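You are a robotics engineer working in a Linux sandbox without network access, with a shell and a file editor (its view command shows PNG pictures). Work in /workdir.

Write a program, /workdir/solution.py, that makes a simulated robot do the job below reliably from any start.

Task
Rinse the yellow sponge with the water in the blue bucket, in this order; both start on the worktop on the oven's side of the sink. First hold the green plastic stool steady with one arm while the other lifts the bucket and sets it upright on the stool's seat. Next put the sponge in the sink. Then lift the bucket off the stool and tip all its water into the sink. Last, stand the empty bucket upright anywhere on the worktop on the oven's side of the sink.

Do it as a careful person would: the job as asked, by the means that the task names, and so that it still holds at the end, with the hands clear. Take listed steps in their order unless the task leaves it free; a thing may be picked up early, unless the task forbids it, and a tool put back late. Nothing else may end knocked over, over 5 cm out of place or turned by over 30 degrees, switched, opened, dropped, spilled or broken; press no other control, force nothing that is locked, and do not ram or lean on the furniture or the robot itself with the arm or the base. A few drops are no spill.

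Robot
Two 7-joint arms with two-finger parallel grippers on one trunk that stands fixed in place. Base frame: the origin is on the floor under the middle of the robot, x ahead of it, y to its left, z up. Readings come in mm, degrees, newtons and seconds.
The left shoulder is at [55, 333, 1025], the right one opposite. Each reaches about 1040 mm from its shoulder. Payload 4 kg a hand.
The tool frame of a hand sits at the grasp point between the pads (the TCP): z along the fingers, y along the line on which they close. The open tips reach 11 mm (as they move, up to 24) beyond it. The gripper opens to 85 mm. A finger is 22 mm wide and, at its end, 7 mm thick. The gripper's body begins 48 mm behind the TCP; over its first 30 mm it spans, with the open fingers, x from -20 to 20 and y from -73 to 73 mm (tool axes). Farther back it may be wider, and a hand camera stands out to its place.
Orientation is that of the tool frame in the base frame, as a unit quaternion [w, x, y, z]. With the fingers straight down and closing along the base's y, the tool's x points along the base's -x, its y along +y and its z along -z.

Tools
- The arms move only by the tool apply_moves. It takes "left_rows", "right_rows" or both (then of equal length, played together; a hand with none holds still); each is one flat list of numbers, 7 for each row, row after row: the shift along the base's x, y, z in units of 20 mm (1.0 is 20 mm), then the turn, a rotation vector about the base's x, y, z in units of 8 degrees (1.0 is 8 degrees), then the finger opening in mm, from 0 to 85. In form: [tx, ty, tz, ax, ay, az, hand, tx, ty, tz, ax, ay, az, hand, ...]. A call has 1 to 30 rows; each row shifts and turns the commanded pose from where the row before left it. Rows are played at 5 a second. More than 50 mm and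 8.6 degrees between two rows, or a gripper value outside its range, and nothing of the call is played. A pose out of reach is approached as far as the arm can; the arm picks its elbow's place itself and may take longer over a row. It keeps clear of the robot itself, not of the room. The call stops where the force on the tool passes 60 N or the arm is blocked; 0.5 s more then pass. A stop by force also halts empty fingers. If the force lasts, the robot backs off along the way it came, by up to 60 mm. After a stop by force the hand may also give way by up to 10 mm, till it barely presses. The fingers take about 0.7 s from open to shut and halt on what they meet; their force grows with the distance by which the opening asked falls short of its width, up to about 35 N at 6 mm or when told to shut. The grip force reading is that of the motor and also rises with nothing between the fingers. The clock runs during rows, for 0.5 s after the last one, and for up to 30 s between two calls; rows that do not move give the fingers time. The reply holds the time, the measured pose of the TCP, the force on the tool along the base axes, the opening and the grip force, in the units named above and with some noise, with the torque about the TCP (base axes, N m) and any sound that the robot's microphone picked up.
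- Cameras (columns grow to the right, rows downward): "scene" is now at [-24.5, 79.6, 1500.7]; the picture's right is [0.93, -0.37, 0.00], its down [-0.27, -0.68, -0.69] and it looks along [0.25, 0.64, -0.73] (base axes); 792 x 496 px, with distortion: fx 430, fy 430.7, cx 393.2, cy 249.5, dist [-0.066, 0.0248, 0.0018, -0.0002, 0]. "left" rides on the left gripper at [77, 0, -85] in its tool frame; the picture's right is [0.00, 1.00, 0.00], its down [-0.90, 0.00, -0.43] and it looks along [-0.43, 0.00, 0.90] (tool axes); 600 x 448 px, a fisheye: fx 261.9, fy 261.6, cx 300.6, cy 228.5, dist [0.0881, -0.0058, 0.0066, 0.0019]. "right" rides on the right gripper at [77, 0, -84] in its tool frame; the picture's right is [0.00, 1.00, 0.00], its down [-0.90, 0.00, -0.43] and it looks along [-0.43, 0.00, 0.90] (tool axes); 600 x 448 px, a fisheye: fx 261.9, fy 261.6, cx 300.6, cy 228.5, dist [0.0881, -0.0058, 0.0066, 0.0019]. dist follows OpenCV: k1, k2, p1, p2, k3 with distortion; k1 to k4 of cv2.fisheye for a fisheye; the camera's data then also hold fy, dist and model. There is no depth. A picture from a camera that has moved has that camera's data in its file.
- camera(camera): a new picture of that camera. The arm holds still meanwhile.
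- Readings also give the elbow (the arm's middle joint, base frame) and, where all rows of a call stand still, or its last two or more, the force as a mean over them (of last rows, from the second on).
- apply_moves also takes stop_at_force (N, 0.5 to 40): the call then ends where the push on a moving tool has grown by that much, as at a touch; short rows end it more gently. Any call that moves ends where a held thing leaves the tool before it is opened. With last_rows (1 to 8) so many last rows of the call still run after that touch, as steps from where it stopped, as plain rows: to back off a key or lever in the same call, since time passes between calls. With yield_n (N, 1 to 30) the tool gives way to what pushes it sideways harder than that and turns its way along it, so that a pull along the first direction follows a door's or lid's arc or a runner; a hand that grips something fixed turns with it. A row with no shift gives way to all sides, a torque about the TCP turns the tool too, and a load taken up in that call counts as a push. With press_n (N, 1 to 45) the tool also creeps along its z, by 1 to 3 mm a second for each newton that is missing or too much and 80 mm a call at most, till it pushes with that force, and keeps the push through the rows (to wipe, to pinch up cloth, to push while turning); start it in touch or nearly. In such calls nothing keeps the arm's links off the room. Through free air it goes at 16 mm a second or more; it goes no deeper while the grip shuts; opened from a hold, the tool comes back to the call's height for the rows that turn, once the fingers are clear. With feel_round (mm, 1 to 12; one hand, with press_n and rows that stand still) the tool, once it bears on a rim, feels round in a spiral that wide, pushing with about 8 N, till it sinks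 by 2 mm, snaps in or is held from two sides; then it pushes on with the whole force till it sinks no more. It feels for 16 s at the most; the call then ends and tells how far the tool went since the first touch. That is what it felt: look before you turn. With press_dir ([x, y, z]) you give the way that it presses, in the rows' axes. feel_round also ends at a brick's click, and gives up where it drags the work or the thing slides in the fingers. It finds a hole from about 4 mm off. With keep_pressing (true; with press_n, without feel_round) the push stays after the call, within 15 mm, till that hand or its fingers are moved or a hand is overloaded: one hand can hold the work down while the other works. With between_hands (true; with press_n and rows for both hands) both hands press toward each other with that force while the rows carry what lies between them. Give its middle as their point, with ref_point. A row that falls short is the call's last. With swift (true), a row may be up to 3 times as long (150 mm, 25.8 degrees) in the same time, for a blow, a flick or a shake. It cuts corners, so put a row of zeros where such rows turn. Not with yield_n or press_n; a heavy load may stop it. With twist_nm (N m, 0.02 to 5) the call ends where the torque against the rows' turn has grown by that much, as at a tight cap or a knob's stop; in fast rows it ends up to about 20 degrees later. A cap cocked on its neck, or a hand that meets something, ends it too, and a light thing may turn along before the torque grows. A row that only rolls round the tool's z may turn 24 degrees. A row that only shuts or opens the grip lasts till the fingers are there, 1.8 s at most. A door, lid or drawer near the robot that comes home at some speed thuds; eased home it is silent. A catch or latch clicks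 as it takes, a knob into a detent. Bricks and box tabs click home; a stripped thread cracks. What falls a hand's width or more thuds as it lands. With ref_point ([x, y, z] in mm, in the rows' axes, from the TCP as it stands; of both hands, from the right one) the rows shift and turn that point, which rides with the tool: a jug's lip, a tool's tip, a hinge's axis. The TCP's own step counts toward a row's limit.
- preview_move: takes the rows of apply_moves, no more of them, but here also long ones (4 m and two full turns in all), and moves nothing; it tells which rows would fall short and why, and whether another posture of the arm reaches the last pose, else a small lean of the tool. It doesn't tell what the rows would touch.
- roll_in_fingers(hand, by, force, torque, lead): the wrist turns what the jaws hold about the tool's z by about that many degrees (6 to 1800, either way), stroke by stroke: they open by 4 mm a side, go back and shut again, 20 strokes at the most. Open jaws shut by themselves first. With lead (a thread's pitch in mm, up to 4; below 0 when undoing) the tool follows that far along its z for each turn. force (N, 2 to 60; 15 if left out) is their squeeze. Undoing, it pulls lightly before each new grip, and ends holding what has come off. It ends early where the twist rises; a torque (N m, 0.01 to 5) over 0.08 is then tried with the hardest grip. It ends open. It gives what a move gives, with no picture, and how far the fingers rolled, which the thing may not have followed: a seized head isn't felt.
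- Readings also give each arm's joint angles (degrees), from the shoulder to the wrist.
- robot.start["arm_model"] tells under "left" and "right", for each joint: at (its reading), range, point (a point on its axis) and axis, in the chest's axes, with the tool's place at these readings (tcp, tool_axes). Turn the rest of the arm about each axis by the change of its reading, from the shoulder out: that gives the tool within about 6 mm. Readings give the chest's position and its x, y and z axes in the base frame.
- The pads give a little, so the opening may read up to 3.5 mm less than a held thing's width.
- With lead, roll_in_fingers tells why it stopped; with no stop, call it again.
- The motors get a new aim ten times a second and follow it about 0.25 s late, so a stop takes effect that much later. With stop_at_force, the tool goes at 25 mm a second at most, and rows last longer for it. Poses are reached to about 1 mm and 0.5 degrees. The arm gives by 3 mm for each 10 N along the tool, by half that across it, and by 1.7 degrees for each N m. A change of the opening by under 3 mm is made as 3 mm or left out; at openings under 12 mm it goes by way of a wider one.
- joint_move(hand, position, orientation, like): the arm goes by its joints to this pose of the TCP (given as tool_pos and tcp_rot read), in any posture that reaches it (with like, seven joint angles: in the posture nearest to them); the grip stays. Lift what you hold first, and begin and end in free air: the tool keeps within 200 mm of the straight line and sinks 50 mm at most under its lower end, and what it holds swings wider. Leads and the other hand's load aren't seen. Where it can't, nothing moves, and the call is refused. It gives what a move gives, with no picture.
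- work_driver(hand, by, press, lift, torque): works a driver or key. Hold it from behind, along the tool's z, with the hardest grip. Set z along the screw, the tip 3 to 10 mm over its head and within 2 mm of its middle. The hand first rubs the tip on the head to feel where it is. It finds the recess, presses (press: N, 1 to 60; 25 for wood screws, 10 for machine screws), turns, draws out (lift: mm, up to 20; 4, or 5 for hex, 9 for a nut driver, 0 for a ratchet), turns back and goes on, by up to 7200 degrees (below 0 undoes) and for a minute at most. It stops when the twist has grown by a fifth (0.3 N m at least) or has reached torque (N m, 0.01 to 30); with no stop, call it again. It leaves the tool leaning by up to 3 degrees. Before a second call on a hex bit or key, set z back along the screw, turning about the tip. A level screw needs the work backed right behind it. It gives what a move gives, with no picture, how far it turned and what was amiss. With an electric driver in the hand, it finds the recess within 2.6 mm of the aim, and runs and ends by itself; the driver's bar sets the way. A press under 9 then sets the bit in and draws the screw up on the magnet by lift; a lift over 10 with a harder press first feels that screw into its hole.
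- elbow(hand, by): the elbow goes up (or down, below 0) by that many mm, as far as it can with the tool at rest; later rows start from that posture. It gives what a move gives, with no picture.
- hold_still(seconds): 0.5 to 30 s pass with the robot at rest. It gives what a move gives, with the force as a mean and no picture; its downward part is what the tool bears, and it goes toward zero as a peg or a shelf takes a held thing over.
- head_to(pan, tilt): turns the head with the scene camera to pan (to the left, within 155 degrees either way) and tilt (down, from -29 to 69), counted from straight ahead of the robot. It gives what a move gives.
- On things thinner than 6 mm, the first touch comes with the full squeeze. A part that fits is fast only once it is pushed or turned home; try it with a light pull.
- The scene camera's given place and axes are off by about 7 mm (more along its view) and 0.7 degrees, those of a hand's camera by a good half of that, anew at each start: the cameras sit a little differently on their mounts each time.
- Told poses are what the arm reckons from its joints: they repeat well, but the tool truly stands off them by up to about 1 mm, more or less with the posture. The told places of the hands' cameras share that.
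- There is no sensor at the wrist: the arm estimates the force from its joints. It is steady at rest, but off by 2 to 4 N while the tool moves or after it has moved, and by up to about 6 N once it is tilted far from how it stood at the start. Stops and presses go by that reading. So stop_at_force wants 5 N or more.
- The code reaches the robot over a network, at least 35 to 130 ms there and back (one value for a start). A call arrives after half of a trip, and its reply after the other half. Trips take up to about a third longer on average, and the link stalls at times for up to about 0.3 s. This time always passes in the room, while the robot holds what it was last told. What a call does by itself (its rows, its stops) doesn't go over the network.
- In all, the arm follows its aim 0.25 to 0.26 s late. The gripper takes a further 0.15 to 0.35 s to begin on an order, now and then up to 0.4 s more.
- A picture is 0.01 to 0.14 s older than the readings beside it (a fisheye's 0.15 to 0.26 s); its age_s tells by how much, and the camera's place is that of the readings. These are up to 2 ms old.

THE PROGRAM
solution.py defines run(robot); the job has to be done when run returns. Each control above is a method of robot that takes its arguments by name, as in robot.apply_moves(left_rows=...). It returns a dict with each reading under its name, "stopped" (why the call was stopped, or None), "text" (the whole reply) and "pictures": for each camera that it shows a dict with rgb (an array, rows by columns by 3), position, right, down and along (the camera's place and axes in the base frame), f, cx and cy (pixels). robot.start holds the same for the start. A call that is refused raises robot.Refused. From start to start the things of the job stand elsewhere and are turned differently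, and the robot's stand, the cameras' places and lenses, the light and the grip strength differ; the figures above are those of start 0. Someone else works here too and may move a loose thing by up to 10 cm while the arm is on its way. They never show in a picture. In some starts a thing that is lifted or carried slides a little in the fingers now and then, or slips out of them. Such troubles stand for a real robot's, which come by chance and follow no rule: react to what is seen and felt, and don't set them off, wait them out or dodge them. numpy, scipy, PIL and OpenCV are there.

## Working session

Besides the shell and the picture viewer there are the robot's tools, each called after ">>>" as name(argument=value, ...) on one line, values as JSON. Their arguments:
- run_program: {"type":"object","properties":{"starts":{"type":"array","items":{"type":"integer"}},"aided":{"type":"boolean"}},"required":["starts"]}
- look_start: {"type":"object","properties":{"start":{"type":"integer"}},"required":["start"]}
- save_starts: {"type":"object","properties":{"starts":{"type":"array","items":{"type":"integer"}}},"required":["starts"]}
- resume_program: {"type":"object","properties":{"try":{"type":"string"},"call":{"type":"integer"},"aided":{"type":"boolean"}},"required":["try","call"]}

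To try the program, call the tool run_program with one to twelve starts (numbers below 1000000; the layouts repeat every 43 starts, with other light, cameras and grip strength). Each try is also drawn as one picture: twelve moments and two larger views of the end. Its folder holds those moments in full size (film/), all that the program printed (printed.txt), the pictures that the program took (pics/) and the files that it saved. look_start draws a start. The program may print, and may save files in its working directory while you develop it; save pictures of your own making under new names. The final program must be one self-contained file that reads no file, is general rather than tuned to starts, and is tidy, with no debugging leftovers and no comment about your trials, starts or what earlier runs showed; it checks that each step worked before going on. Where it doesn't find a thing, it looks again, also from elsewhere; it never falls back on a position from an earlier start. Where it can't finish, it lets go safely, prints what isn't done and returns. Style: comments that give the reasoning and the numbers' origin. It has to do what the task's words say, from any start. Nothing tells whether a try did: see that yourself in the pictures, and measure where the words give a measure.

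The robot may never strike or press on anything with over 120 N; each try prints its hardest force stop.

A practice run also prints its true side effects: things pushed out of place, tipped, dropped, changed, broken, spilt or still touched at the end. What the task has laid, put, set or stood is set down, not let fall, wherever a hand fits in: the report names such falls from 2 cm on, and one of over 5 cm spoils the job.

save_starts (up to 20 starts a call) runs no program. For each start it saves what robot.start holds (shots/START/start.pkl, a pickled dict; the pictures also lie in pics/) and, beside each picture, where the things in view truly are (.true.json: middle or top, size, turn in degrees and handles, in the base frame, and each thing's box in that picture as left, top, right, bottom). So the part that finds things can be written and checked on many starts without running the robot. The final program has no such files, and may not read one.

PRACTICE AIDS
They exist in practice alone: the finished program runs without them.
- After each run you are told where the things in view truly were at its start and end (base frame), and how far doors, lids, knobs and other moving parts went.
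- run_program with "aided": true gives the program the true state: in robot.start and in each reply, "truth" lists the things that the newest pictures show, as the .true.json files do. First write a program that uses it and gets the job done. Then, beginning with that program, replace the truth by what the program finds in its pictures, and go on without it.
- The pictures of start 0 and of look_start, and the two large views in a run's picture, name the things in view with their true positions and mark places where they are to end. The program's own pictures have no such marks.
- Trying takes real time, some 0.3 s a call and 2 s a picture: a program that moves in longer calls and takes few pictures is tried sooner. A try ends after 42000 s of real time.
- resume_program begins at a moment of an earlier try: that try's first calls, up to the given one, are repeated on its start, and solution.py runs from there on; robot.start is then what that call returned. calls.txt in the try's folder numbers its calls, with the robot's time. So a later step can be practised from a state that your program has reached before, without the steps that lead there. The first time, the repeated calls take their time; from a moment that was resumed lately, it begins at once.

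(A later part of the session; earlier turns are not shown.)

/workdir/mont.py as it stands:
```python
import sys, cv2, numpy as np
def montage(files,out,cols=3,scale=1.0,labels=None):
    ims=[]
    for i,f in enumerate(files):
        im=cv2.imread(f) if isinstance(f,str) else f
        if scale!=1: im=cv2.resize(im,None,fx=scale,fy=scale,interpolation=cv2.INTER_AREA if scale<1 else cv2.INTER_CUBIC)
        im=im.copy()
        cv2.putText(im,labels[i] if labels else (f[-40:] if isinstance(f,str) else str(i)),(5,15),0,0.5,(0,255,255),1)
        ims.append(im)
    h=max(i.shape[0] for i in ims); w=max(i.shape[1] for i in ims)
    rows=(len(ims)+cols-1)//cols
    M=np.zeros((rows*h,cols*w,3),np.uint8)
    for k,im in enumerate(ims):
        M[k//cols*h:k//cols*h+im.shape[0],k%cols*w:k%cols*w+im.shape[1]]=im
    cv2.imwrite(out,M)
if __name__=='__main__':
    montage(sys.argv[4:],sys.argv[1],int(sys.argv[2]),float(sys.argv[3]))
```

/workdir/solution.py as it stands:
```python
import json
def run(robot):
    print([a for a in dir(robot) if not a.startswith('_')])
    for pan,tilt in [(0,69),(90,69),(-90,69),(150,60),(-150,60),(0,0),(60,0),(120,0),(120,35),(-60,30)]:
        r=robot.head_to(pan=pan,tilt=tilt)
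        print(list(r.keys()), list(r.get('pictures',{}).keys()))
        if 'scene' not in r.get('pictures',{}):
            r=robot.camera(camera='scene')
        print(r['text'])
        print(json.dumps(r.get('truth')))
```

>>> run_program(starts=[1], aided=true)

```text
start 1: the program ran to its end; ended at 27 s after 20 calls; force stops 0; side effects: none; picture: runs/005_start1/film.png
truly, at the start (base frame, mm): plastic stool middle [14.0, 598.0, 225.0], turned -168.0 degrees; bucket middle [458.0, 624.0, 1042.0], turned 99.0 degrees; green stool seat top [14.0, 598.0, 450.0], turned -168.0 degrees; sponge middle [796.0, 634.0, 926.0]; sink bowl inside top [543.0, 178.0, 740.0], turned -90.0 degrees; sink bowl middle [545.0, 178.0, 752.0], turned -90.0 degrees; tap spout middle [700.0, 178.0, 1182.0], turned to 0.0 degrees (shut 0.0, open 60.0); bucket handle middle [589.0, 644.0, 1148.0], turned to 93.0 degrees (shut 93.0, open -93.0); tap lever middle [778.0, 118.0, 982.0], turned to -0.0 degrees (shut 0.0, open 40.0)
truly, at the end (base frame, mm): plastic stool middle [14.0, 598.0, 225.0], turned -168.0 degrees; bucket middle [458.0, 624.0, 1042.0], turned 99.0 degrees; green stool seat top [14.0, 598.0, 450.0], turned -168.0 degrees; sponge middle [796.0, 634.0, 926.0]; sink bowl inside top [543.0, 178.0, 740.0], turned -90.0 degrees; sink bowl middle [545.0, 178.0, 752.0], turned -90.0 degrees; tap spout middle [700.0, 178.0, 1182.0], turned to 0.0 degrees (shut 0.0, open 60.0); bucket handle middle [589.0, 644.0, 1148.0], turned to 93.0 degrees (shut 93.0, open -93.0); tap lever middle [778.0, 118.0, 982.0], turned to -0.0 degrees (shut 0.0, open 40.0); kitchen timer middle [730.0, -200.0, 1407.0], turned -76.0 degrees; dial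 middle [730.0, -200.0, 1438.0], turned to 0.0 degrees (shut 0.0, open 355.0)
truly, parts that move: tap spout turns from 0 (shut) to 60 (open) degrees: 0 at the start, 0 to 0 on the way, 0 at the end; bucket handle turns from 93 (shut) to -93 (open) degrees: 93 at the start, 93 to 93 on the way, 93 at the end; tap lever turns from 0 (shut) to 40 (open) degrees: -0 at the start, -0 to -0 on the way, -0 at the end; dial turns from 0 (shut) to 355 (open) degrees: 0 at the start, 0 to 0 on the way, 0 at the end
 "handles": [[602.0, 646.0, 1147.0]], "moves": "turns", "axis": [-0.15, 0.99, 0.0], "pivot": [458.0, 624.0, 1155.0], "now": 93.0, "shut_open": [93.0, -93.0]}, {"name": "tap lever", "centre": [778.0, 118.0, 982.0], "handles": [[778.0, 113.0, 1048.0]], "moves": "turns", "axis": [0.0, -1.0, 0.0], "pivot": [778.0, 132.0, 962.0], "now": -0.0, "shut_open": [0.0, 40.0]}]
['stopped', 'text', 'clock', 'left_tool_pos', 'left_tcp_rot', 'left_ft_force', 'left_torque', 'left_width', 'left_grasp_force', 'left_joint angles', 'left_elbow', 'right_tool_pos', 'right_tcp_rot', 'right_ft_force', 'right_torque', 'right_width', 'right_grasp_force', 'right_joint angles', 'right_elbow', 'chest position', 'chest axes', 'head pan, tilt', 'truth', 'pictures'] []
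taken
[{"name": "plastic stool", "centre": [14.0, 598.0, 225.0], "size": [356.0, 356.0, 450.0], "yaw": -168.0, "tilt": 0, "foot_top_z": [0.0, 450.0]}, {"name": "bucket", "centre": [458.0, 624.0, 1042.0], "size": [280.0, 276.0, 265.0], "yaw": 99.0, "tilt": 0, "foot_top_z": [910.0, 1175.0]}, {"name": "green stool seat", "top": [14.0, 598.0, 450.0], "size": [240.0, 240.0], "yaw": -168.0}, {"name": "sponge", "centre": [796.0, 634.0, 926.0], "corners": [[747.0, 612.0, 927.0], [797.0, 580.0, 913.0], [845.0, 656.0, 913.0], [795.0, 688.0, 913.0]], "top_z": 942.0}, {"name": "sink bowl inside", "top": [543.0, 178.0, 740.0], "size": [436.0, 346.0], "yaw": -90.0}, {"name": "sink bowl", "centre": [545.0, 178.0, 752.0], "size": [468.0, 381.0, 316.0], "yaw": -90.0, "tilt": 0, "foot_top_z": [594.0, 910.0]}, {"name": "tap spout", "centre": [700.0, 178.0, 1182.0], "handles": [[588.0, 178.0, 1146.0]], "moves": "turns", "axis": [0.0, 0.0, 1.0], "pivot": [778.0, 178.0, 1002.0], "now": 0.0, "shut_open": [0.0, 60.0]}, {"name": "bucket handle", "centre": [589.0, 644.0, 1148.0], "handles": [[602.0, 646.0, 1147.0]], "moves": "turns", "axis": [-0.15, 0.99, 0.0], "pivot": [458.0, 624.0, 1155.0], "now": 93.0, "shut_open": [93.0, -93.0]}, {"name": "tap lever", "centre": [778.0, 118.0, 982.0], "handles": [[778.0, 113.0, 1048.0]], "moves": "turns", "axis": [0.0, -1.0, 0.0], "pivot": [778.0, 132.0, 962.0], "now": -0.0, "shut_open": [0.0, 40.0]}, {"name": "kitchen timer", "centre": [730.0, -200.0, 1407.0], "size": [62.0, 62.0, 34.0], "yaw": -76.0, "tilt": 0, "foot_top_z": [1390.0, 1424.0]}, {"name": "dial", "centre": [730.0, -200.0, 1438.0], "moves": "turns", "axis": [0.0, 0.0, -1.0], "pivot": [730.0, -200.0, 1429.0], "now": 0.0, "shut_open": [0.0, 355.0]}]
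```

View /workdir/runs/005_start1/film.png

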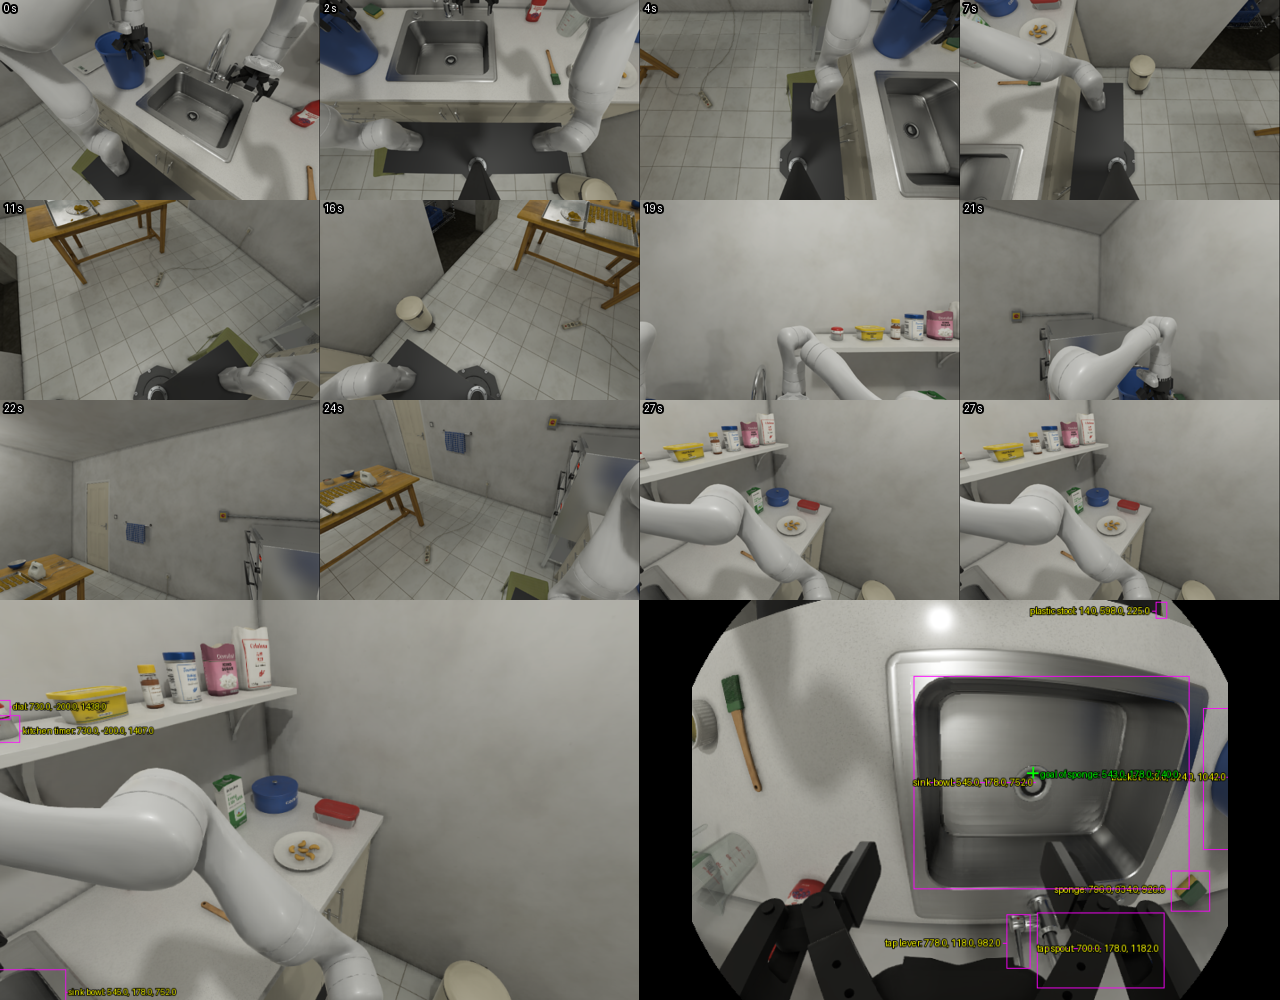

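```bash
cd /workdir; ls -R runs/005_start1 | head -80; head -c 600 runs/005_start1/printed.txt; cat runs/005_start1/calls.txt; python3 mont.py v/a.png 3 0.8 runs/005_start1/pics/*scene.png
```

```text
runs/005_start1:
calls.txt
film
film.png
pics
printed.txt
solution.py

runs/005_start1/film:
00_0s.png
01_2s.png
02_4s.png
03_7s.png
04_11s.png
05_16s.png
06_19s.png
07_21s.png
08_22s.png
09_24s.png
10_27s.png
11_27s.png

runs/005_start1/pics:
000_left.json
000_left.png
000_right.json
000_right.png
000_scene.json
000_scene.png
002_scene.json
002_scene.png
004_scene.json
004_scene.png
006_scene.json
006_scene.png
008_scene.json
008_scene.png
010_scene.json
010_scene.png
012_scene.json
012_scene.png
014_scene.json
014_scene.png
016_scene.json
016_scene.png
018_scene.json
018_scene.png
020_scene.json
020_scene.png
['Refused', 'start']
['stopped', 'text', 'clock', 'left_tool_pos', 'left_tcp_rot', 'left_ft_force', 'left_torque', 'left_width', 'left_grasp_force', 'left_joint angles', 'left_elbow', 'right_tool_pos', 'right_tcp_rot', 'right_ft_force', 'right_torque', 'right_width', 'right_grasp_force', 'right_joint angles', 'right_elbow', 'chest position', 'chest axes', 'head pan, tilt', 'truth', 'pictures'] []
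taken
[{"name": "plastic stool", "centre": [14.0, 598.0, 225.0], "size": [356.0, 356.0, 450.0], "yaw": -168.0, "tilt": 0, "foot_top_z": [0.0, 450.0]}, {"name": "bucket", "centre": [458.0, 624.0, 1042.1 1.5 s head_to
2 1.6 s camera
3 3.7 s head_to
4 3.8 s camera
5 7.0 s head_to
6 7.1 s camera
7 11.0 s head_to
8 11.1 s camera
9 15.7 s head_to
10 15.8 s camera
11 18.6 s head_to
12 18.7 s camera
13 20.5 s head_to
14 20.6 s camera
15 22.4 s head_to
16 22.5 s camera
17 24.0 s head_to
18 24.1 s camera
19 27.3 s head_to
20 27.4 s camera
```

View /workdir/v/a.png

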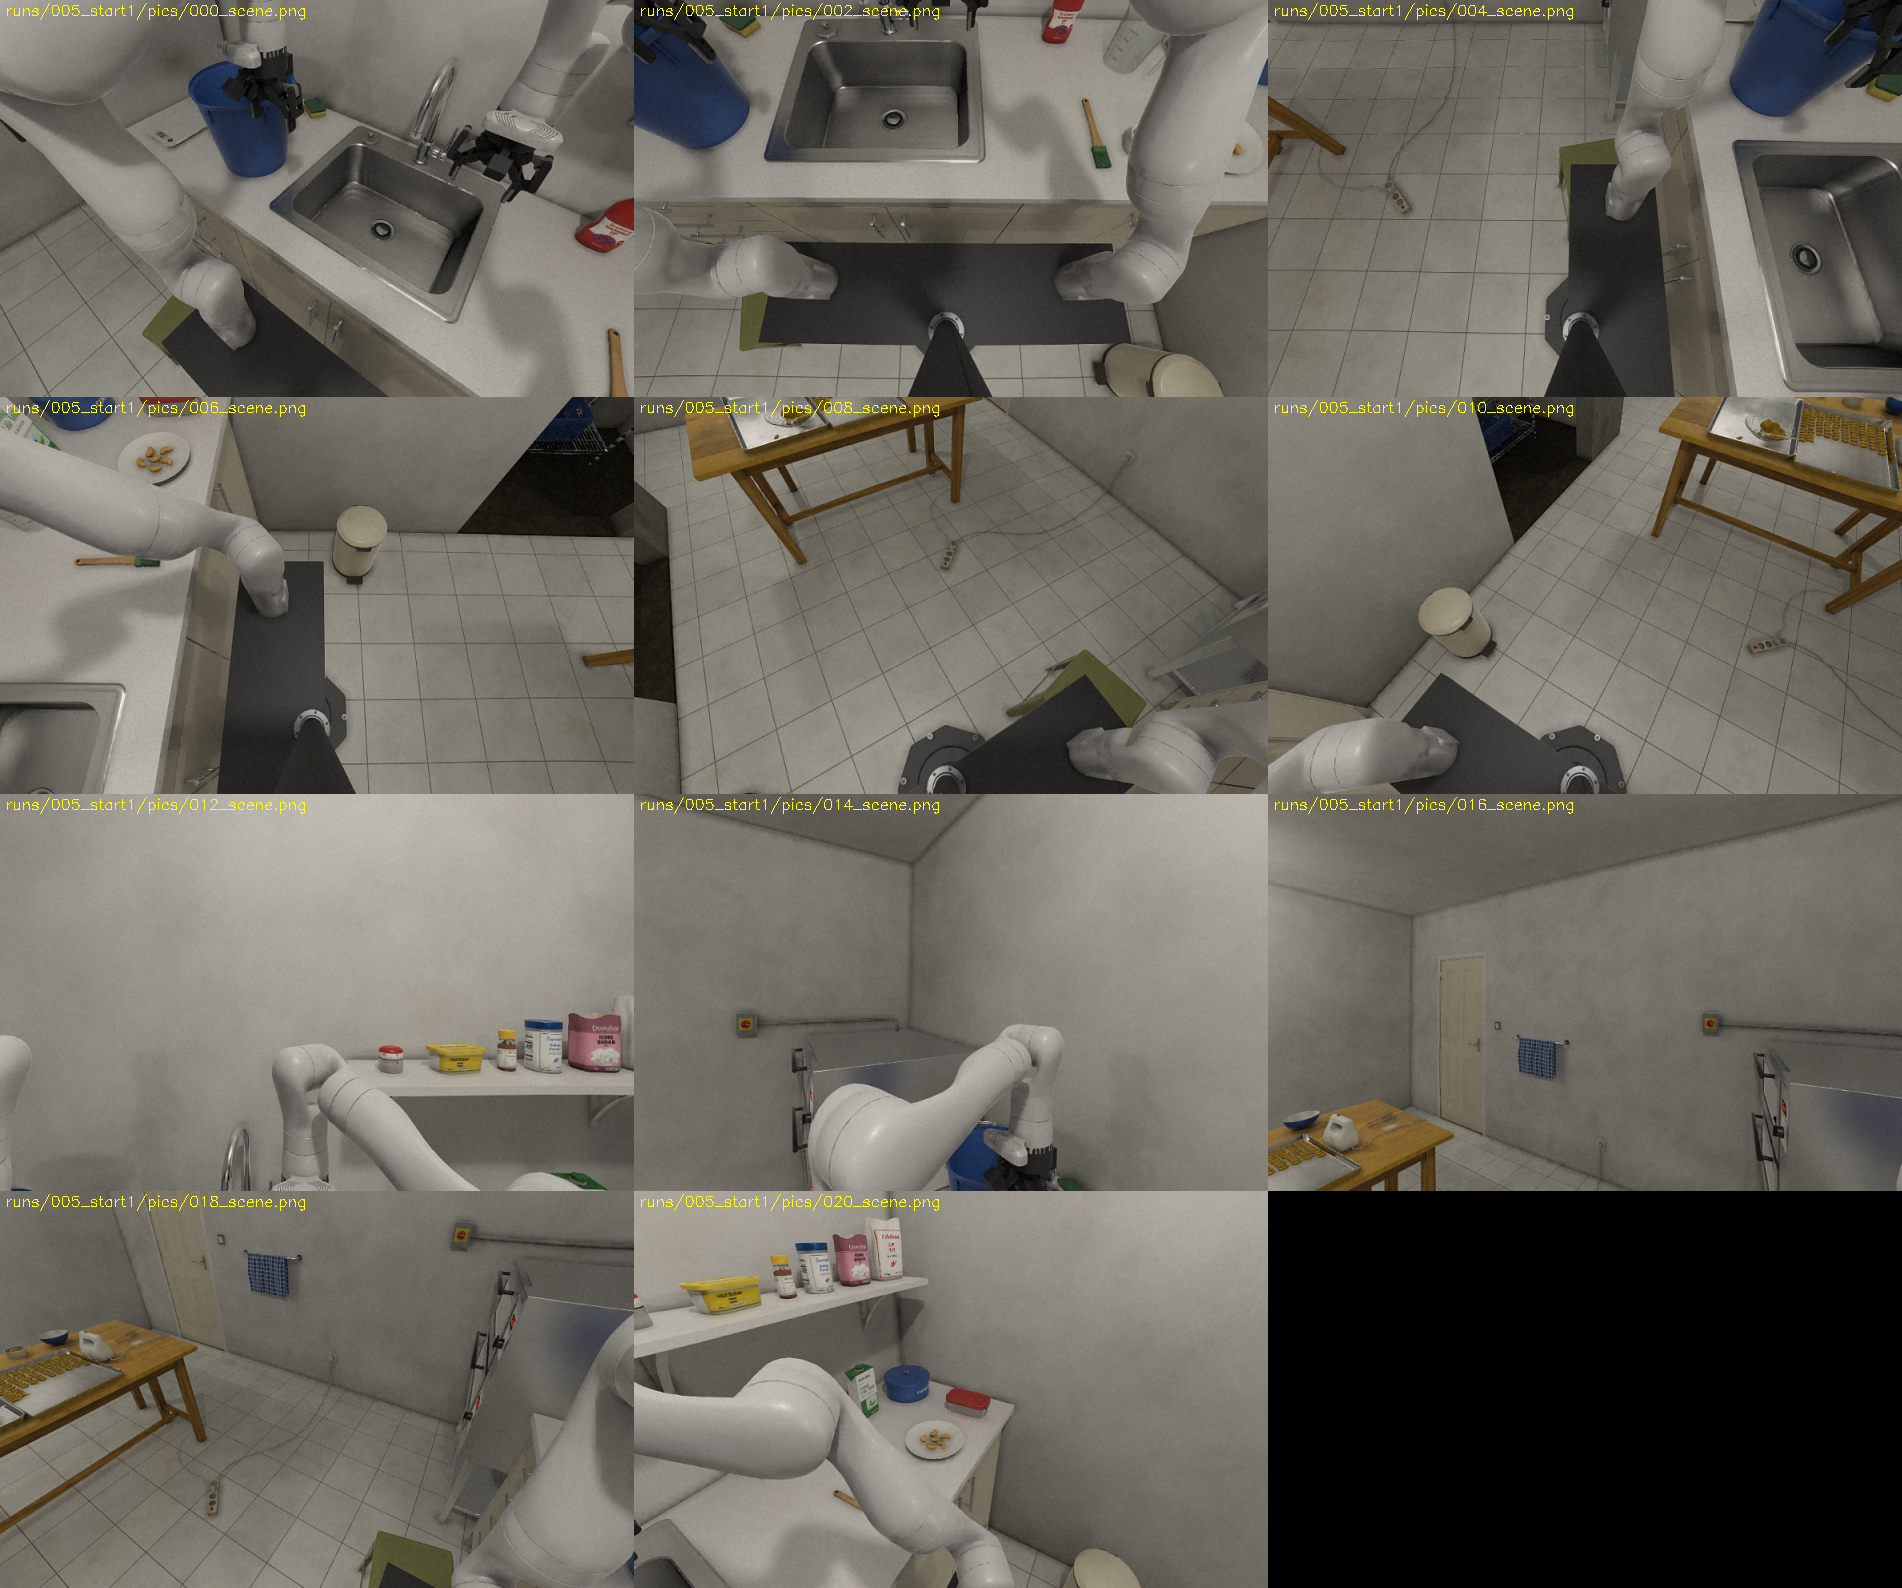

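```bash
cd /workdir; which gcc g++ cc clang; cat > geo.py <<'E'
import json, pickle, glob, numpy as np, cv2
class Cam:
    def __init__(s,p):
        s.p=np.array(p['position'],float); s.R=np.array([p['right'],p['down'],p['along']],float)
        s.K=np.array([[p['f'],0,p['cx']],[0,p['fy'],p['cy']],[0,0,1.]]); s.d=np.array(p['dist'],float); s.fish=p['model']=='fisheye'
        s.rgb=p.get('rgb')
    @staticmethod
    def load(png):
        p=json.load(open(png[:-4]+'.json')); p['rgb']=cv2.imread(png)[:,:,::-1].copy(); return Cam(p)
    def proj(s,P):
        c=(np.atleast_2d(P)-s.p)@s.R.T
        r=np.hypot(c[:,0],c[:,1])+1e-9
        if s.fish:
            t=np.arctan2(r,c[:,2]); k=s.d; td=t*(1+k[0]*t**2+k[1]*t**4+k[2]*t**6+k[3]*t**8)
            xy=c[:,:2]*(td/r)[:,None]
        else:
            x,y=c[:,0]/c[:,2],c[:,1]/c[:,2]; r2=x*x+y*y; k1,k2,p1,p2,k3=s.d
            g=1+k1*r2+k2*r2**2+k3*r2**3
            xy=np.stack([x*g+2*p1*x*y+p2*(r2+2*x*x),y*g+p1*(r2+2*y*y)+2*p2*x*y],1)
        return xy*[s.K[0,0],s.K[1,1]]+s.K[:2,2]
    def rays(s,uv):
        uv=np.atleast_2d(np.array(uv,float))
        if s.fish:
            xy=(uv-s.K[:2,2])/[s.K[0,0],s.K[1,1]]; td=np.hypot(*xy.T)+1e-9; t=td.copy(); k=s.d
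            for _ in range(10):
                t-=(t*(1+k[0]*t**2+k[1]*t**4+k[2]*t**6+k[3]*t**8)-td)/(1+3*k[0]*t**2+5*k[1]*t**4+7*k[2]*t**6+9*k[3]*t**8)
            c=np.c_[xy*(np.sin(t)/td)[:,None],np.cos(t)]
        else:
            xy=cv2.undistortPoints(uv.reshape(-1,1,2),s.K,s.d).reshape(-1,2); c=np.c_[xy,np.ones(len(xy))]; c/=np.linalg.norm(c,axis=1)[:,None]
        return c@s.R
    def onz(s,uv,z):
        d=s.rays(uv); return s.p+d*((z-s.p[2])/d[:,2])[:,None]
def triang(obs):
    A=np.zeros((3,3));b=np.zeros(3)
    for c,uv in obs:
        d=c.rays(uv)[0]; M=np.eye(3)-np.outer(d,d); A+=M;b+=M@c.p
    return np.linalg.solve(A,b)
def truth(s):
    T={}
    for f in glob.glob(f'/workdir/shots/{s%43}/pics/*.true.json'):
        for t in json.load(open(f))['things']: T[t['name']]=t
    return T
E
python3 - <<'E'
from geo import *
np.set_printoptions(precision=0,suppress=True)
c=Cam.load('runs/005_start1/pics/002_scene.png'); print(c.p)
print(c.onz(np.array([[758-634,342],[1130-634,342],[1112-634,243],[945-634,322]])/0.8,740))
for i in (2,4,6,8,10,12,14,16): print(Cam.load(f'runs/005_start1/pics/{i:03d}_scene.png').p)
for s in range(43):
    T=truth(s)
    if 'sink bowl inside' not in T: print(s,'nosink'); continue
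    k=T['sink bowl inside']; a=np.radians(k['yaw']); R=np.array([[np.cos(a),np.sin(a)],[-np.sin(a),np.cos(a)]]); o=np.array(k['top'][:2])
    f=lambda p:R@(np.array(p[:2])-o)
    print(s,'robot',f([0,0]),-k['yaw'],'stool',f(T['plastic stool']['centre']),(T['plastic stool']['yaw']-k['yaw']+45)%90-45,'bucket',f(T['bucket']['centre']),'sponge',f(T['sponge']['centre']) if 'sponge' in T else '', 'scale',f(T['kitchen scale']['centre']) if 'kitchen scale' in T else '')
E
```

```text
[   3.   -0. 1472.]
[[ -86.  468.  740.]
 [ -87. -446.  740.]
 [ 159. -451.  740.]
 [ -36.    9.  740.]]
[   3.   -0. 1472.]
[ -56.   59. 1472.]
[ -56.  -59. 1472.]
[-117.   35. 1482.]
[-117.  -36. 1482.]
[  42.   -0. 1580.]
[  -7.   85. 1580.]
[-105.   85. 1580.]
0 robot [-622. -793.] -0.0 stool [ -67. -630.] -11.0 bucket [-475. -165.] sponge  scale 
1 robot [ 178. -543.] 90.0 stool [-420. -529.] 12.0 bucket [-446.  -85.] sponge [-456.  253.] scale 
2 robot [-622. -743.] 90.0 stool [  -9. -603.] -5.0 bucket [-448. -164.] sponge [-348.  134.] scale [-745. -133.]
3 robot [-672. -793.] -0.0 stool [ -93. -538.] -9.0 bucket [-464.  -46.] sponge [-562.  170.] scale 
4 robot [-622. -843.] 90.0 stool [-173. -580.] -25.0 bucket [-472. -130.] sponge [-452.  120.] scale [-822.  -95.]
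5 robot [ 228. -593.] 90.0 stool [-385. -468.] 5.0 bucket [-468.  -75.] sponge [-376.  244.] scale 
6 robot [-672. -843.] -0.0 stool [-238. -601.] -26.0 bucket [-446. -167.] sponge [-603.  166.] scale 
7 nosink
8 robot [ 278. -543.] 90.0 stool [-387. -509.] -12.0 bucket [-494.  -15.] sponge [-579.  222.] scale 
9 robot [-472. -793.] 45.0 stool [ -10. -670.] 32.0 bucket [-521. -175.] sponge [-465.  123.] scale [-787. -134.]
10 robot [-472. -793.] 45.0 stool [ -74. -515.] 13.0 bucket [-395. -172.] sponge  scale 
11 robot [-822. -843.] -0.0 stool [-330. -662.] -6.0 bucket [-419. -183.] sponge [-516.  113.] scale 
12 robot [-672. -793.] -0.0 stool [-280. -584.] 26.0 bucket [-506.  -82.] sponge [-376.  174.] scale 
13 robot [ 328. -593.] 90.0 stool [-348. -588.] -30.0 bucket [-484. -164.] sponge [-566.  180.] scale 
14 robot [-772. -793.] -0.0 stool [-290. -685.] 38.0 bucket [-430. -193.] sponge  scale [-742. -133.]
15 robot [ 328. -693.] 90.0 stool [-302. -703.] -37.0 bucket [-393. -150.] sponge [-395.   98.] scale 
16 robot [-472. -793.] 45.0 stool [ -33. -642.] 23.0 bucket [-466. -216.] sponge [-334.   71.] scale 
17 robot [-672. -793.] -0.0 stool [-238. -626.] 32.0 bucket [-478.  -98.] sponge  scale 
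18 robot [-472. -793.] 45.0 stool [ -72. -632.] 24.0 bucket [-501.  -91.] sponge [-600.  218.] scale [-862. -134.]
19 robot [-672. -793.] -0.0 stool [-182. -631.] 13.0 bucket [-416. -133.] sponge [-489.  232.] scale 
20 robot [-572. -793.] 45.0 stool [ -24. -680.] -20.0 bucket [-432. -108.] sponge [-577.  167.] scale 
21 robot [ 128. -593.] 90.0 stool [-450. -587.] -14.0 bucket [-503.  -13.] sponge [-621.  213.] scale 
22 robot [-622. -843.] -0.0 stool [-195. -551.] 9.0 bucket [-387. -163.] sponge  scale 
23 robot [-472. -793.] 45.0 stool [ -67. -644.] 16.0 bucket [-420. -147.] sponge [-617.  158.] scale [-822. -175.]
24 robot [-572. -793.] 45.0 stool [-175. -566.] 41.0 bucket [-524.  -19.] sponge [-499.  211.] scale 
25 robot [-672. -793.] -0.0 stool [-159. -764.] 13.0 bucket [-459. -184.] sponge  scale 
26 robot [-622. -793.] -0.0 stool [-138. -669.] -30.0 bucket [-429. -178.] sponge [-496.  209.] scale 
27 robot [ 228. -593.] 90.0 stool [-342. -523.] -42.0 bucket [-487.  -78.] sponge [-436.  172.] scale 
28 nosink
29 robot [ 128. -893.] -180.0 stool [-352. -716.] -39.0 bucket [-613. -168.] sponge [-400.  -44.] scale 
30 robot [-622. -743.] 90.0 stool [ -95. -515.] -22.0 bucket [-489.  -85.] sponge [-649.  232.] scale [-853. -133.]
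31 robot [ 178. -643.] 90.0 stool [-443. -647.] -37.0 bucket [-438. -194.] sponge [-456.  236.] scale 
32 robot [-622. -793.] -0.0 stool [ -64. -473.] -1.0 bucket [-384.  -56.] sponge  scale 
33 robot [-722. -843.] -0.0 stool [-196. -712.] -31.0 bucket [-485.  -69.] sponge  scale 
34 robot [-672. -793.] -0.0 stool [-107. -755.] 4.0 bucket [-400. -151.] sponge  scale 
35 robot [-522. -843.] 45.0 stool [ -92. -615.] 38.0 bucket [-428.  -62.] sponge  scale [-737. -133.]
36 robot [-622. -793.] -0.0 stool [ -17. -536.] 30.0 bucket [-451.  -87.] sponge  scale 
37 robot [ 178. -543.] 90.0 stool [-426. -508.] 18.0 bucket [-405.  -94.] sponge [-573.  182.] scale 
38 robot [-472. -793.] 45.0 stool [  -4. -600.] -39.0 bucket [-419.  -57.] sponge [-616.  151.] scale [-822. -193.]
39 robot [-672. -843.] -0.0 stool [-275. -666.] 32.0 bucket [-464.  -85.] sponge  scale 
40 robot [-672. -793.] -0.0 stool [-163. -498.] -20.0 bucket [-388. -123.] sponge  scale 
41 robot [-672. -793.] 90.0 stool [-253. -516.] -3.0 bucket [-418. -169.] sponge [-411.  127.] scale [-822. -187.]
42 robot [-572. -793.] 45.0 stool [-179. -487.] 3.0 bucket [-498. -171.] sponge [-494.  262.] scale [-822.  -98.]which: no gcc in (/usr/local/sbin:/usr/local/bin:/usr/sbin:/usr/bin:/sbin:/bin)
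which: no g++ in (/usr/local/sbin:/usr/local/bin:/usr/sbin:/usr/bin:/sbin:/bin)
which: no cc in (/usr/local/sbin:/usr/local/bin:/usr/sbin:/usr/bin:/sbin:/bin)
which: no clang in (/usr/local/sbin:/usr/local/bin:/usr/sbin:/usr/bin:/sbin:/bin)
```

```bash
cd /workdir; cat > xlib.py <<'E'
import json, numpy as np
from scipy.spatial.transform import Rotation as Rot
np.set_printoptions(precision=1,suppress=True,linewidth=160)
def unit(v): v=np.array(v,float); return v/np.linalg.norm(v)
def q2R(q): return Rot.from_quat([q[1],q[2],q[3],q[0]]).as_matrix()
def R2q(R): x,y,z,w=Rot.from_matrix(R).as_quat(); return [float(w),float(x),float(y),float(z)]
def frame(z,x):
    z=unit(z); x=np.array(x,float); x=unit(x-z*(x@z)); return np.stack([x,np.cross(z,x),z],1)
def rv(v,deg): return Rot.from_rotvec(unit(v)*np.radians(deg)).as_matrix()
class X:
    def __init__(s,robot):
        s.r=robot; s.last=dict(robot.start); s.w={h:85. if s.last[h+'_width']>80 else 0. for h in('left','right')}
    def up(s,r):
        s.last.update(r); 
        if r.get('stopped'): print('STOPPED',r['stopped'])
        return r
    def pose(s,h): return np.array(s.last[h+'_tool_pos']),q2R(s.last[h+'_tcp_rot'])
    def tr(s,name):
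        for t in s.last.get('truth') or []:
            if t['name']==name: return t
    def line(s,h,p=None,R=None,w=None,step=30,ang=5,**kw):
        p0,R0=s.pose(h); p=p0 if p is None else np.array(p,float); R=R0 if R is None else R
        if w is not None: s.w[h]=w
        d=p-p0; a=np.degrees(Rot.from_matrix(R@R0.T).as_rotvec())
        if 'ref_point' in kw: pass
        n=max(1,int(np.ceil(max(np.linalg.norm(d)/step,np.linalg.norm(a)/ang))))
        row=[float(x) for x in np.r_[d/n/20,a/n/8,s.w[h]]]
        while n>0:
            k=min(n,30); n-=k
            r=s.up(s.r.apply_moves(**{h+'_rows':row*k},**kw))
            if r.get('stopped'): break
        return r
    def jm(s,h,p,R,like=None):
        kw={} if like is None else {'like':[float(x) for x in like]}
        try: return s.up(s.r.joint_move(hand=h,position=[float(x) for x in p],orientation=R2q(R),**kw))
        except s.r.Refused as e: print('REFUSED',e)
    def cam(s,c): return s.up(s.r.camera(camera=c))
    def show(s,h,tag=''):
        L=s.last; print(tag,'t',L['clock'],h,L[h+'_tool_pos'],'z',s.pose(h)[1][:,2].round(2).tolist(),'F',L[h+'_ft_force'],'T',L[h+'_torque'],'w',L[h+'_width'],L[h+'_grasp_force'],'q',L[h+'_joint angles'])
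    def look(s,h,at,frm,up=(0,0,1),joint=True):
        # camera at frm looking at 'at'; picture's up near 'up'
        al=unit(np.array(at,float)-frm); dn=-np.array(up,float); dn=unit(dn-al*(dn@al)); rt=np.cross(dn,al)
        C=np.array([[0,1,0],[-.902,0,-.431],[-.431,0,.902]]); R=np.stack([rt,dn,al],1)@C
        R=Rot.from_matrix(R).as_matrix(); p=np.array(frm)-R@[77,0,-85]
        if joint: s.jm(h,p,R,s.last[h+'_joint angles'])
        else: s.line(h,p,R)
        s.show(h,'look'); return s.cam(h)
E
cat > e1.py <<'E'
def run(robot):
    x=X(robot)
    b=np.array([166,711,1175.])
    r=x.line('left',x.pose('left')[0]+[0,0,130]); print(r['text'], list(r['pictures']))
    x.look('left',b+[0,0,-100],b+[0,-20,200],up=(0,1,0),joint=False)
    x.look('left',b+[0,0,-100],b+[130,-120,160],up=(-1,1,0),joint=False)
    x.line('left',[420,450,1250])
    x.look('left',b+[0,0,-70],b+[250,-200,30],joint=False)
    st=np.array([392,209,400.])
    x.look('right',st,st+[50,-150,400],up=(0,1,0),joint=False)
    x.look('right',st,st+[70,-330,150],joint=False)
    x.look('right',st,st+[70,-330,0],joint=False)
E
cat xlib.py e1.py > solution.py
```

```text
(no output)
```

>>> run_program(starts=[12], aided=true)

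```text
start 12: the program ran to its end; ended at 23 s after 14 calls; force stops 0; side effects: none; picture: runs/006_start12/film.png
truly, at the start (base frame, mm): plastic stool middle [392.0, 209.0, 225.0], turned -154.0 degrees; bucket middle [166.0, 711.0, 1042.0], turned 22.0 degrees; green stool seat top [392.0, 209.0, 450.0], turned -154.0 degrees; sponge middle [296.0, 967.0, 926.0]; sink bowl inside top [672.0, 793.0, 740.0], turned 0.0 degrees; sink bowl middle [672.0, 794.0, 752.0], turned 0.0 degrees; left baking unit worktop top [44.0, 788.0, 910.0], turned 0.0 degrees; bucket handle middle [216.0, 588.0, 1148.0], turned to 93.0 degrees (shut 93.0, open -93.0)
truly, at the end (base frame, mm): plastic stool middle [392.0, 209.0, 225.0], turned -154.0 degrees; bucket middle [166.0, 711.0, 1042.0], turned 22.0 degrees; green stool seat top [392.0, 209.0, 450.0], turned -154.0 degrees; sponge middle [296.0, 967.0, 926.0]; sink bowl inside top [672.0, 793.0, 740.0], turned 0.0 degrees; sink bowl middle [672.0, 794.0, 752.0], turned 0.0 degrees; left baking unit worktop top [44.0, 788.0, 910.0], turned 0.0 degrees; bucket handle middle [216.0, 588.0, 1148.0], turned to 93.0 degrees (shut 93.0, open -93.0)
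truly, parts that move: bucket handle turns from 93 (shut) to -93 (open) degrees: 93 at the start, 93 to 93 on the way, 93 at the end
clock: 2.8
left_tool_pos: [397.7, 444.2, 1274.3]
left_tcp_rot: [0.002, 0.001, 1.0, 0.002]
left_ft_force: [1.7, 1.8, -1.7]
left_torque: [-0.22, 0.22, -0.04]
left_width: 85.3
left_grasp_force: 0.0
left_joint angles: [-0.3, 10.5, 26.4, 52.8, -5.1, 117.5, -155.9]
left_elbow: [139.0, 336.0, 1438.0]
left hand out of reach, approached as far as the arm can: row 5 (row 5: joint 6 at its end (1 is at the shoulder); short by 16.0 mm and 0.0 degrees)
right_tool_pos: [369.2, 70.6, 1160.5]
right_tcp_rot: [0.0, 0.0, 1.0, 0.001]
right_ft_force: [-0.6, -2.7, -1.2]
right_torque: [0.28, -0.08, 0.02]
right_width: 85.3
right_grasp_force: 0.1
right_joint angles: [52.4, 28.5, 0.5, 47.6, -0.3, 103.8, 128.0]
right_elbow: [186.9, -173.9, 1395.0]
left joints allow a turn about the tool's z of: [340.0, -20.0]
chest position: [0.0, 0.1, 1024.9]
chest axes: [[1.0, 0.0, 0.0], [0.0, 1.0, 0.0], [0.0, 0.0, 1.0]]
head pan, tilt: [73.2, 48.3] []
look t 7.2 left [165.0, 666.7, 1262.0] z [-0.0, 0.49, -0.87] F [4.2, 0.9, -3.2] T [0.26, 0.31, 0.41] w 85.3 0.0 q [-11.7, -16.0, 30.6, 84.9, 29.2, 87.8, -42.9]
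look t 10.1 left [270.1, 613.8, 1226.7] z [-0.62, 0.61, -0.5] F [-1.2, -0.6, -1.6] T [0.13, -0.08, -0.11] w 85.3 0.0 q [-8.1, 14.0, 7.3, 85.5, 51.3, 110.3, -113.0]
look t 13.1 left [395.8, 476.5, 1245.8] z [-0.62, 0.6, -0.5] F [-0.3, -1.5, -2.9] T [0.34, 0.13, -0.06] w 85.3 0.1 q [33.2, 40.5, 69.0, 58.0, 23.7, 117.6, -90.5]
look t 18.2 right [427.7, 65.8, 685.7] z [-0.09, 0.72, -0.69] F [-0.3, 1.2, -2.0] T [0.28, 0.16, 0.02] w 85.3 0.2 q [7.5, 67.9, -23.3, 105.6, -88.8, 24.5, 158.7]
look t 21.4 right [443.4, -32.4, 482.9] z [-0.2, 0.98, -0.0] F [-1.1, 2.0, -3.4] T [0.51, 0.23, 0.17] w 85.3 0.0 q [-3.2, 125.9, -5.6, 35.2, -71.6, 91.6, 160.7]
look t 22.5 right [443.3, -32.3, 481.8] z [-0.2, 0.98, 0.0] F [-0.5, 1.9, -2.0] T [0.31, 0.23, 0.2] w 85.3 0.1 q [0.7, 126.1, 3.9, 34.5, -83.1, 96.0, 160.7]
```

```bash
cd /workdir; ls runs/006_start12/pics/*.png; python3 mont.py v/a.png 3 1.05 $(ls runs/006_start12/pics/*.png | grep -v 000_)
```

```text
runs/006_start12/pics/000_left.png
runs/006_start12/pics/000_right.png
runs/006_start12/pics/000_scene.png
runs/006_start12/pics/004_left.png
runs/006_start12/pics/006_left.png
runs/006_start12/pics/010_left.png
runs/006_start12/pics/013_right.png
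runs/006_start12/pics/015_right.png
runs/006_start12/pics/017_right.png
```

View /workdir/v/a.png

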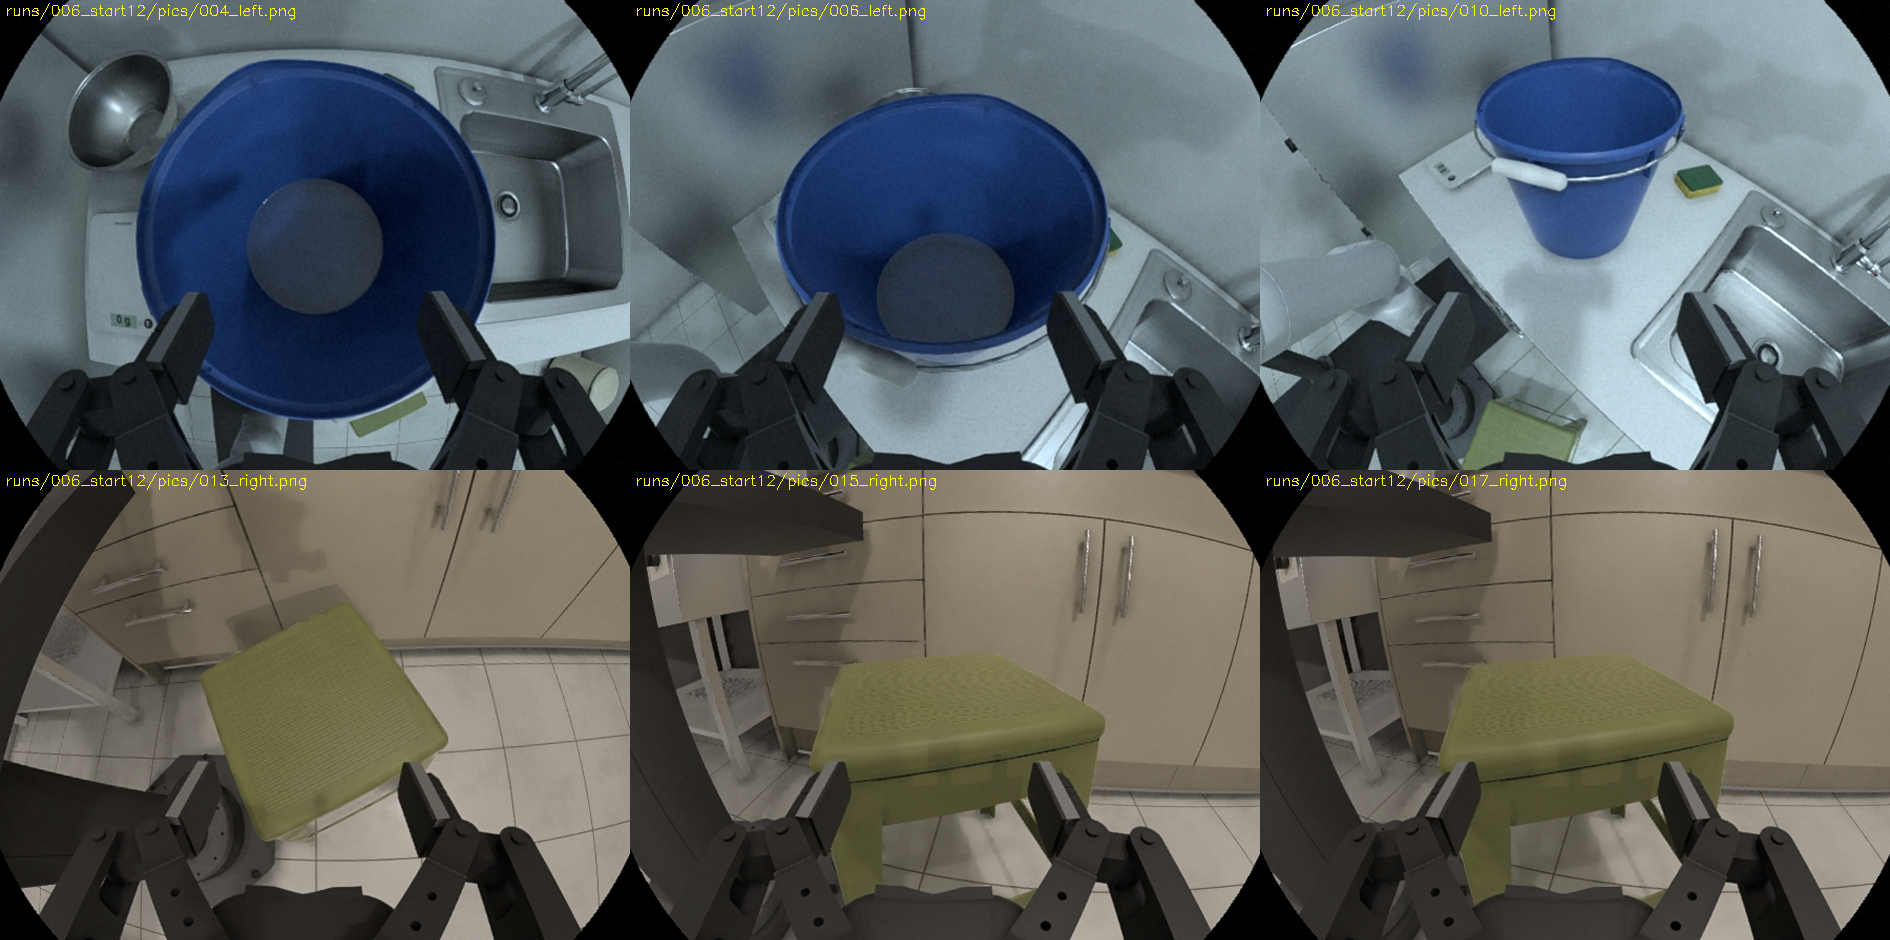

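```bash
cd /workdir; python3 - <<'E'
from geo import *
from mont import montage
np.set_printoptions(precision=0,suppress=True,linewidth=150)
D='runs/006_start12/pics/'
ims=[]
b=np.array([166,711.])
for n in ('004_left','006_left','010_left'):
    c=Cam.load(D+n+'.png'); im=cv2.resize(c.rgb[:,:,::-1],None,fx=2,fy=2,interpolation=cv2.INTER_CUBIC); im=np.clip(im*1.6,0,255).astype(np.uint8)
    a=np.radians(np.arange(0,360,6))
    for r,z,col in ((133,1175,(0,0,255)),(85,910,(0,255,0)),(90,950,(0,255,255))):
        for u in c.proj(np.c_[b[0]+r*np.cos(a),b[1]+r*np.sin(a),z+0*a]): cv2.circle(im,tuple(int(v) for v in u*2+.5),1,col,-1)
    ims.append(im[60:860,200:1000])
c=Cam.load(D+'015_right.png'); im=cv2.resize(c.rgb[:,:,::-1],None,fx=2,fy=2,interpolation=cv2.INTER_CUBIC); im=np.clip(im*1.6,0,255).astype(np.uint8)
ims.append(im[96:896,200:1000])
montage(ims,'v/a.png',2)
c1=Cam.load(D+'013_right.png'); print(c1.onz(np.array([[202,678-470],[348,603-470],[449,740-470],[262,840-470]])/1.05,440)-[392,209,0])
E
```

```text
[[-185.   50.  440.]
 [  58.  176.  440.]
 [ 183.  -67.  440.]
 [ -67. -191.  440.]]
```

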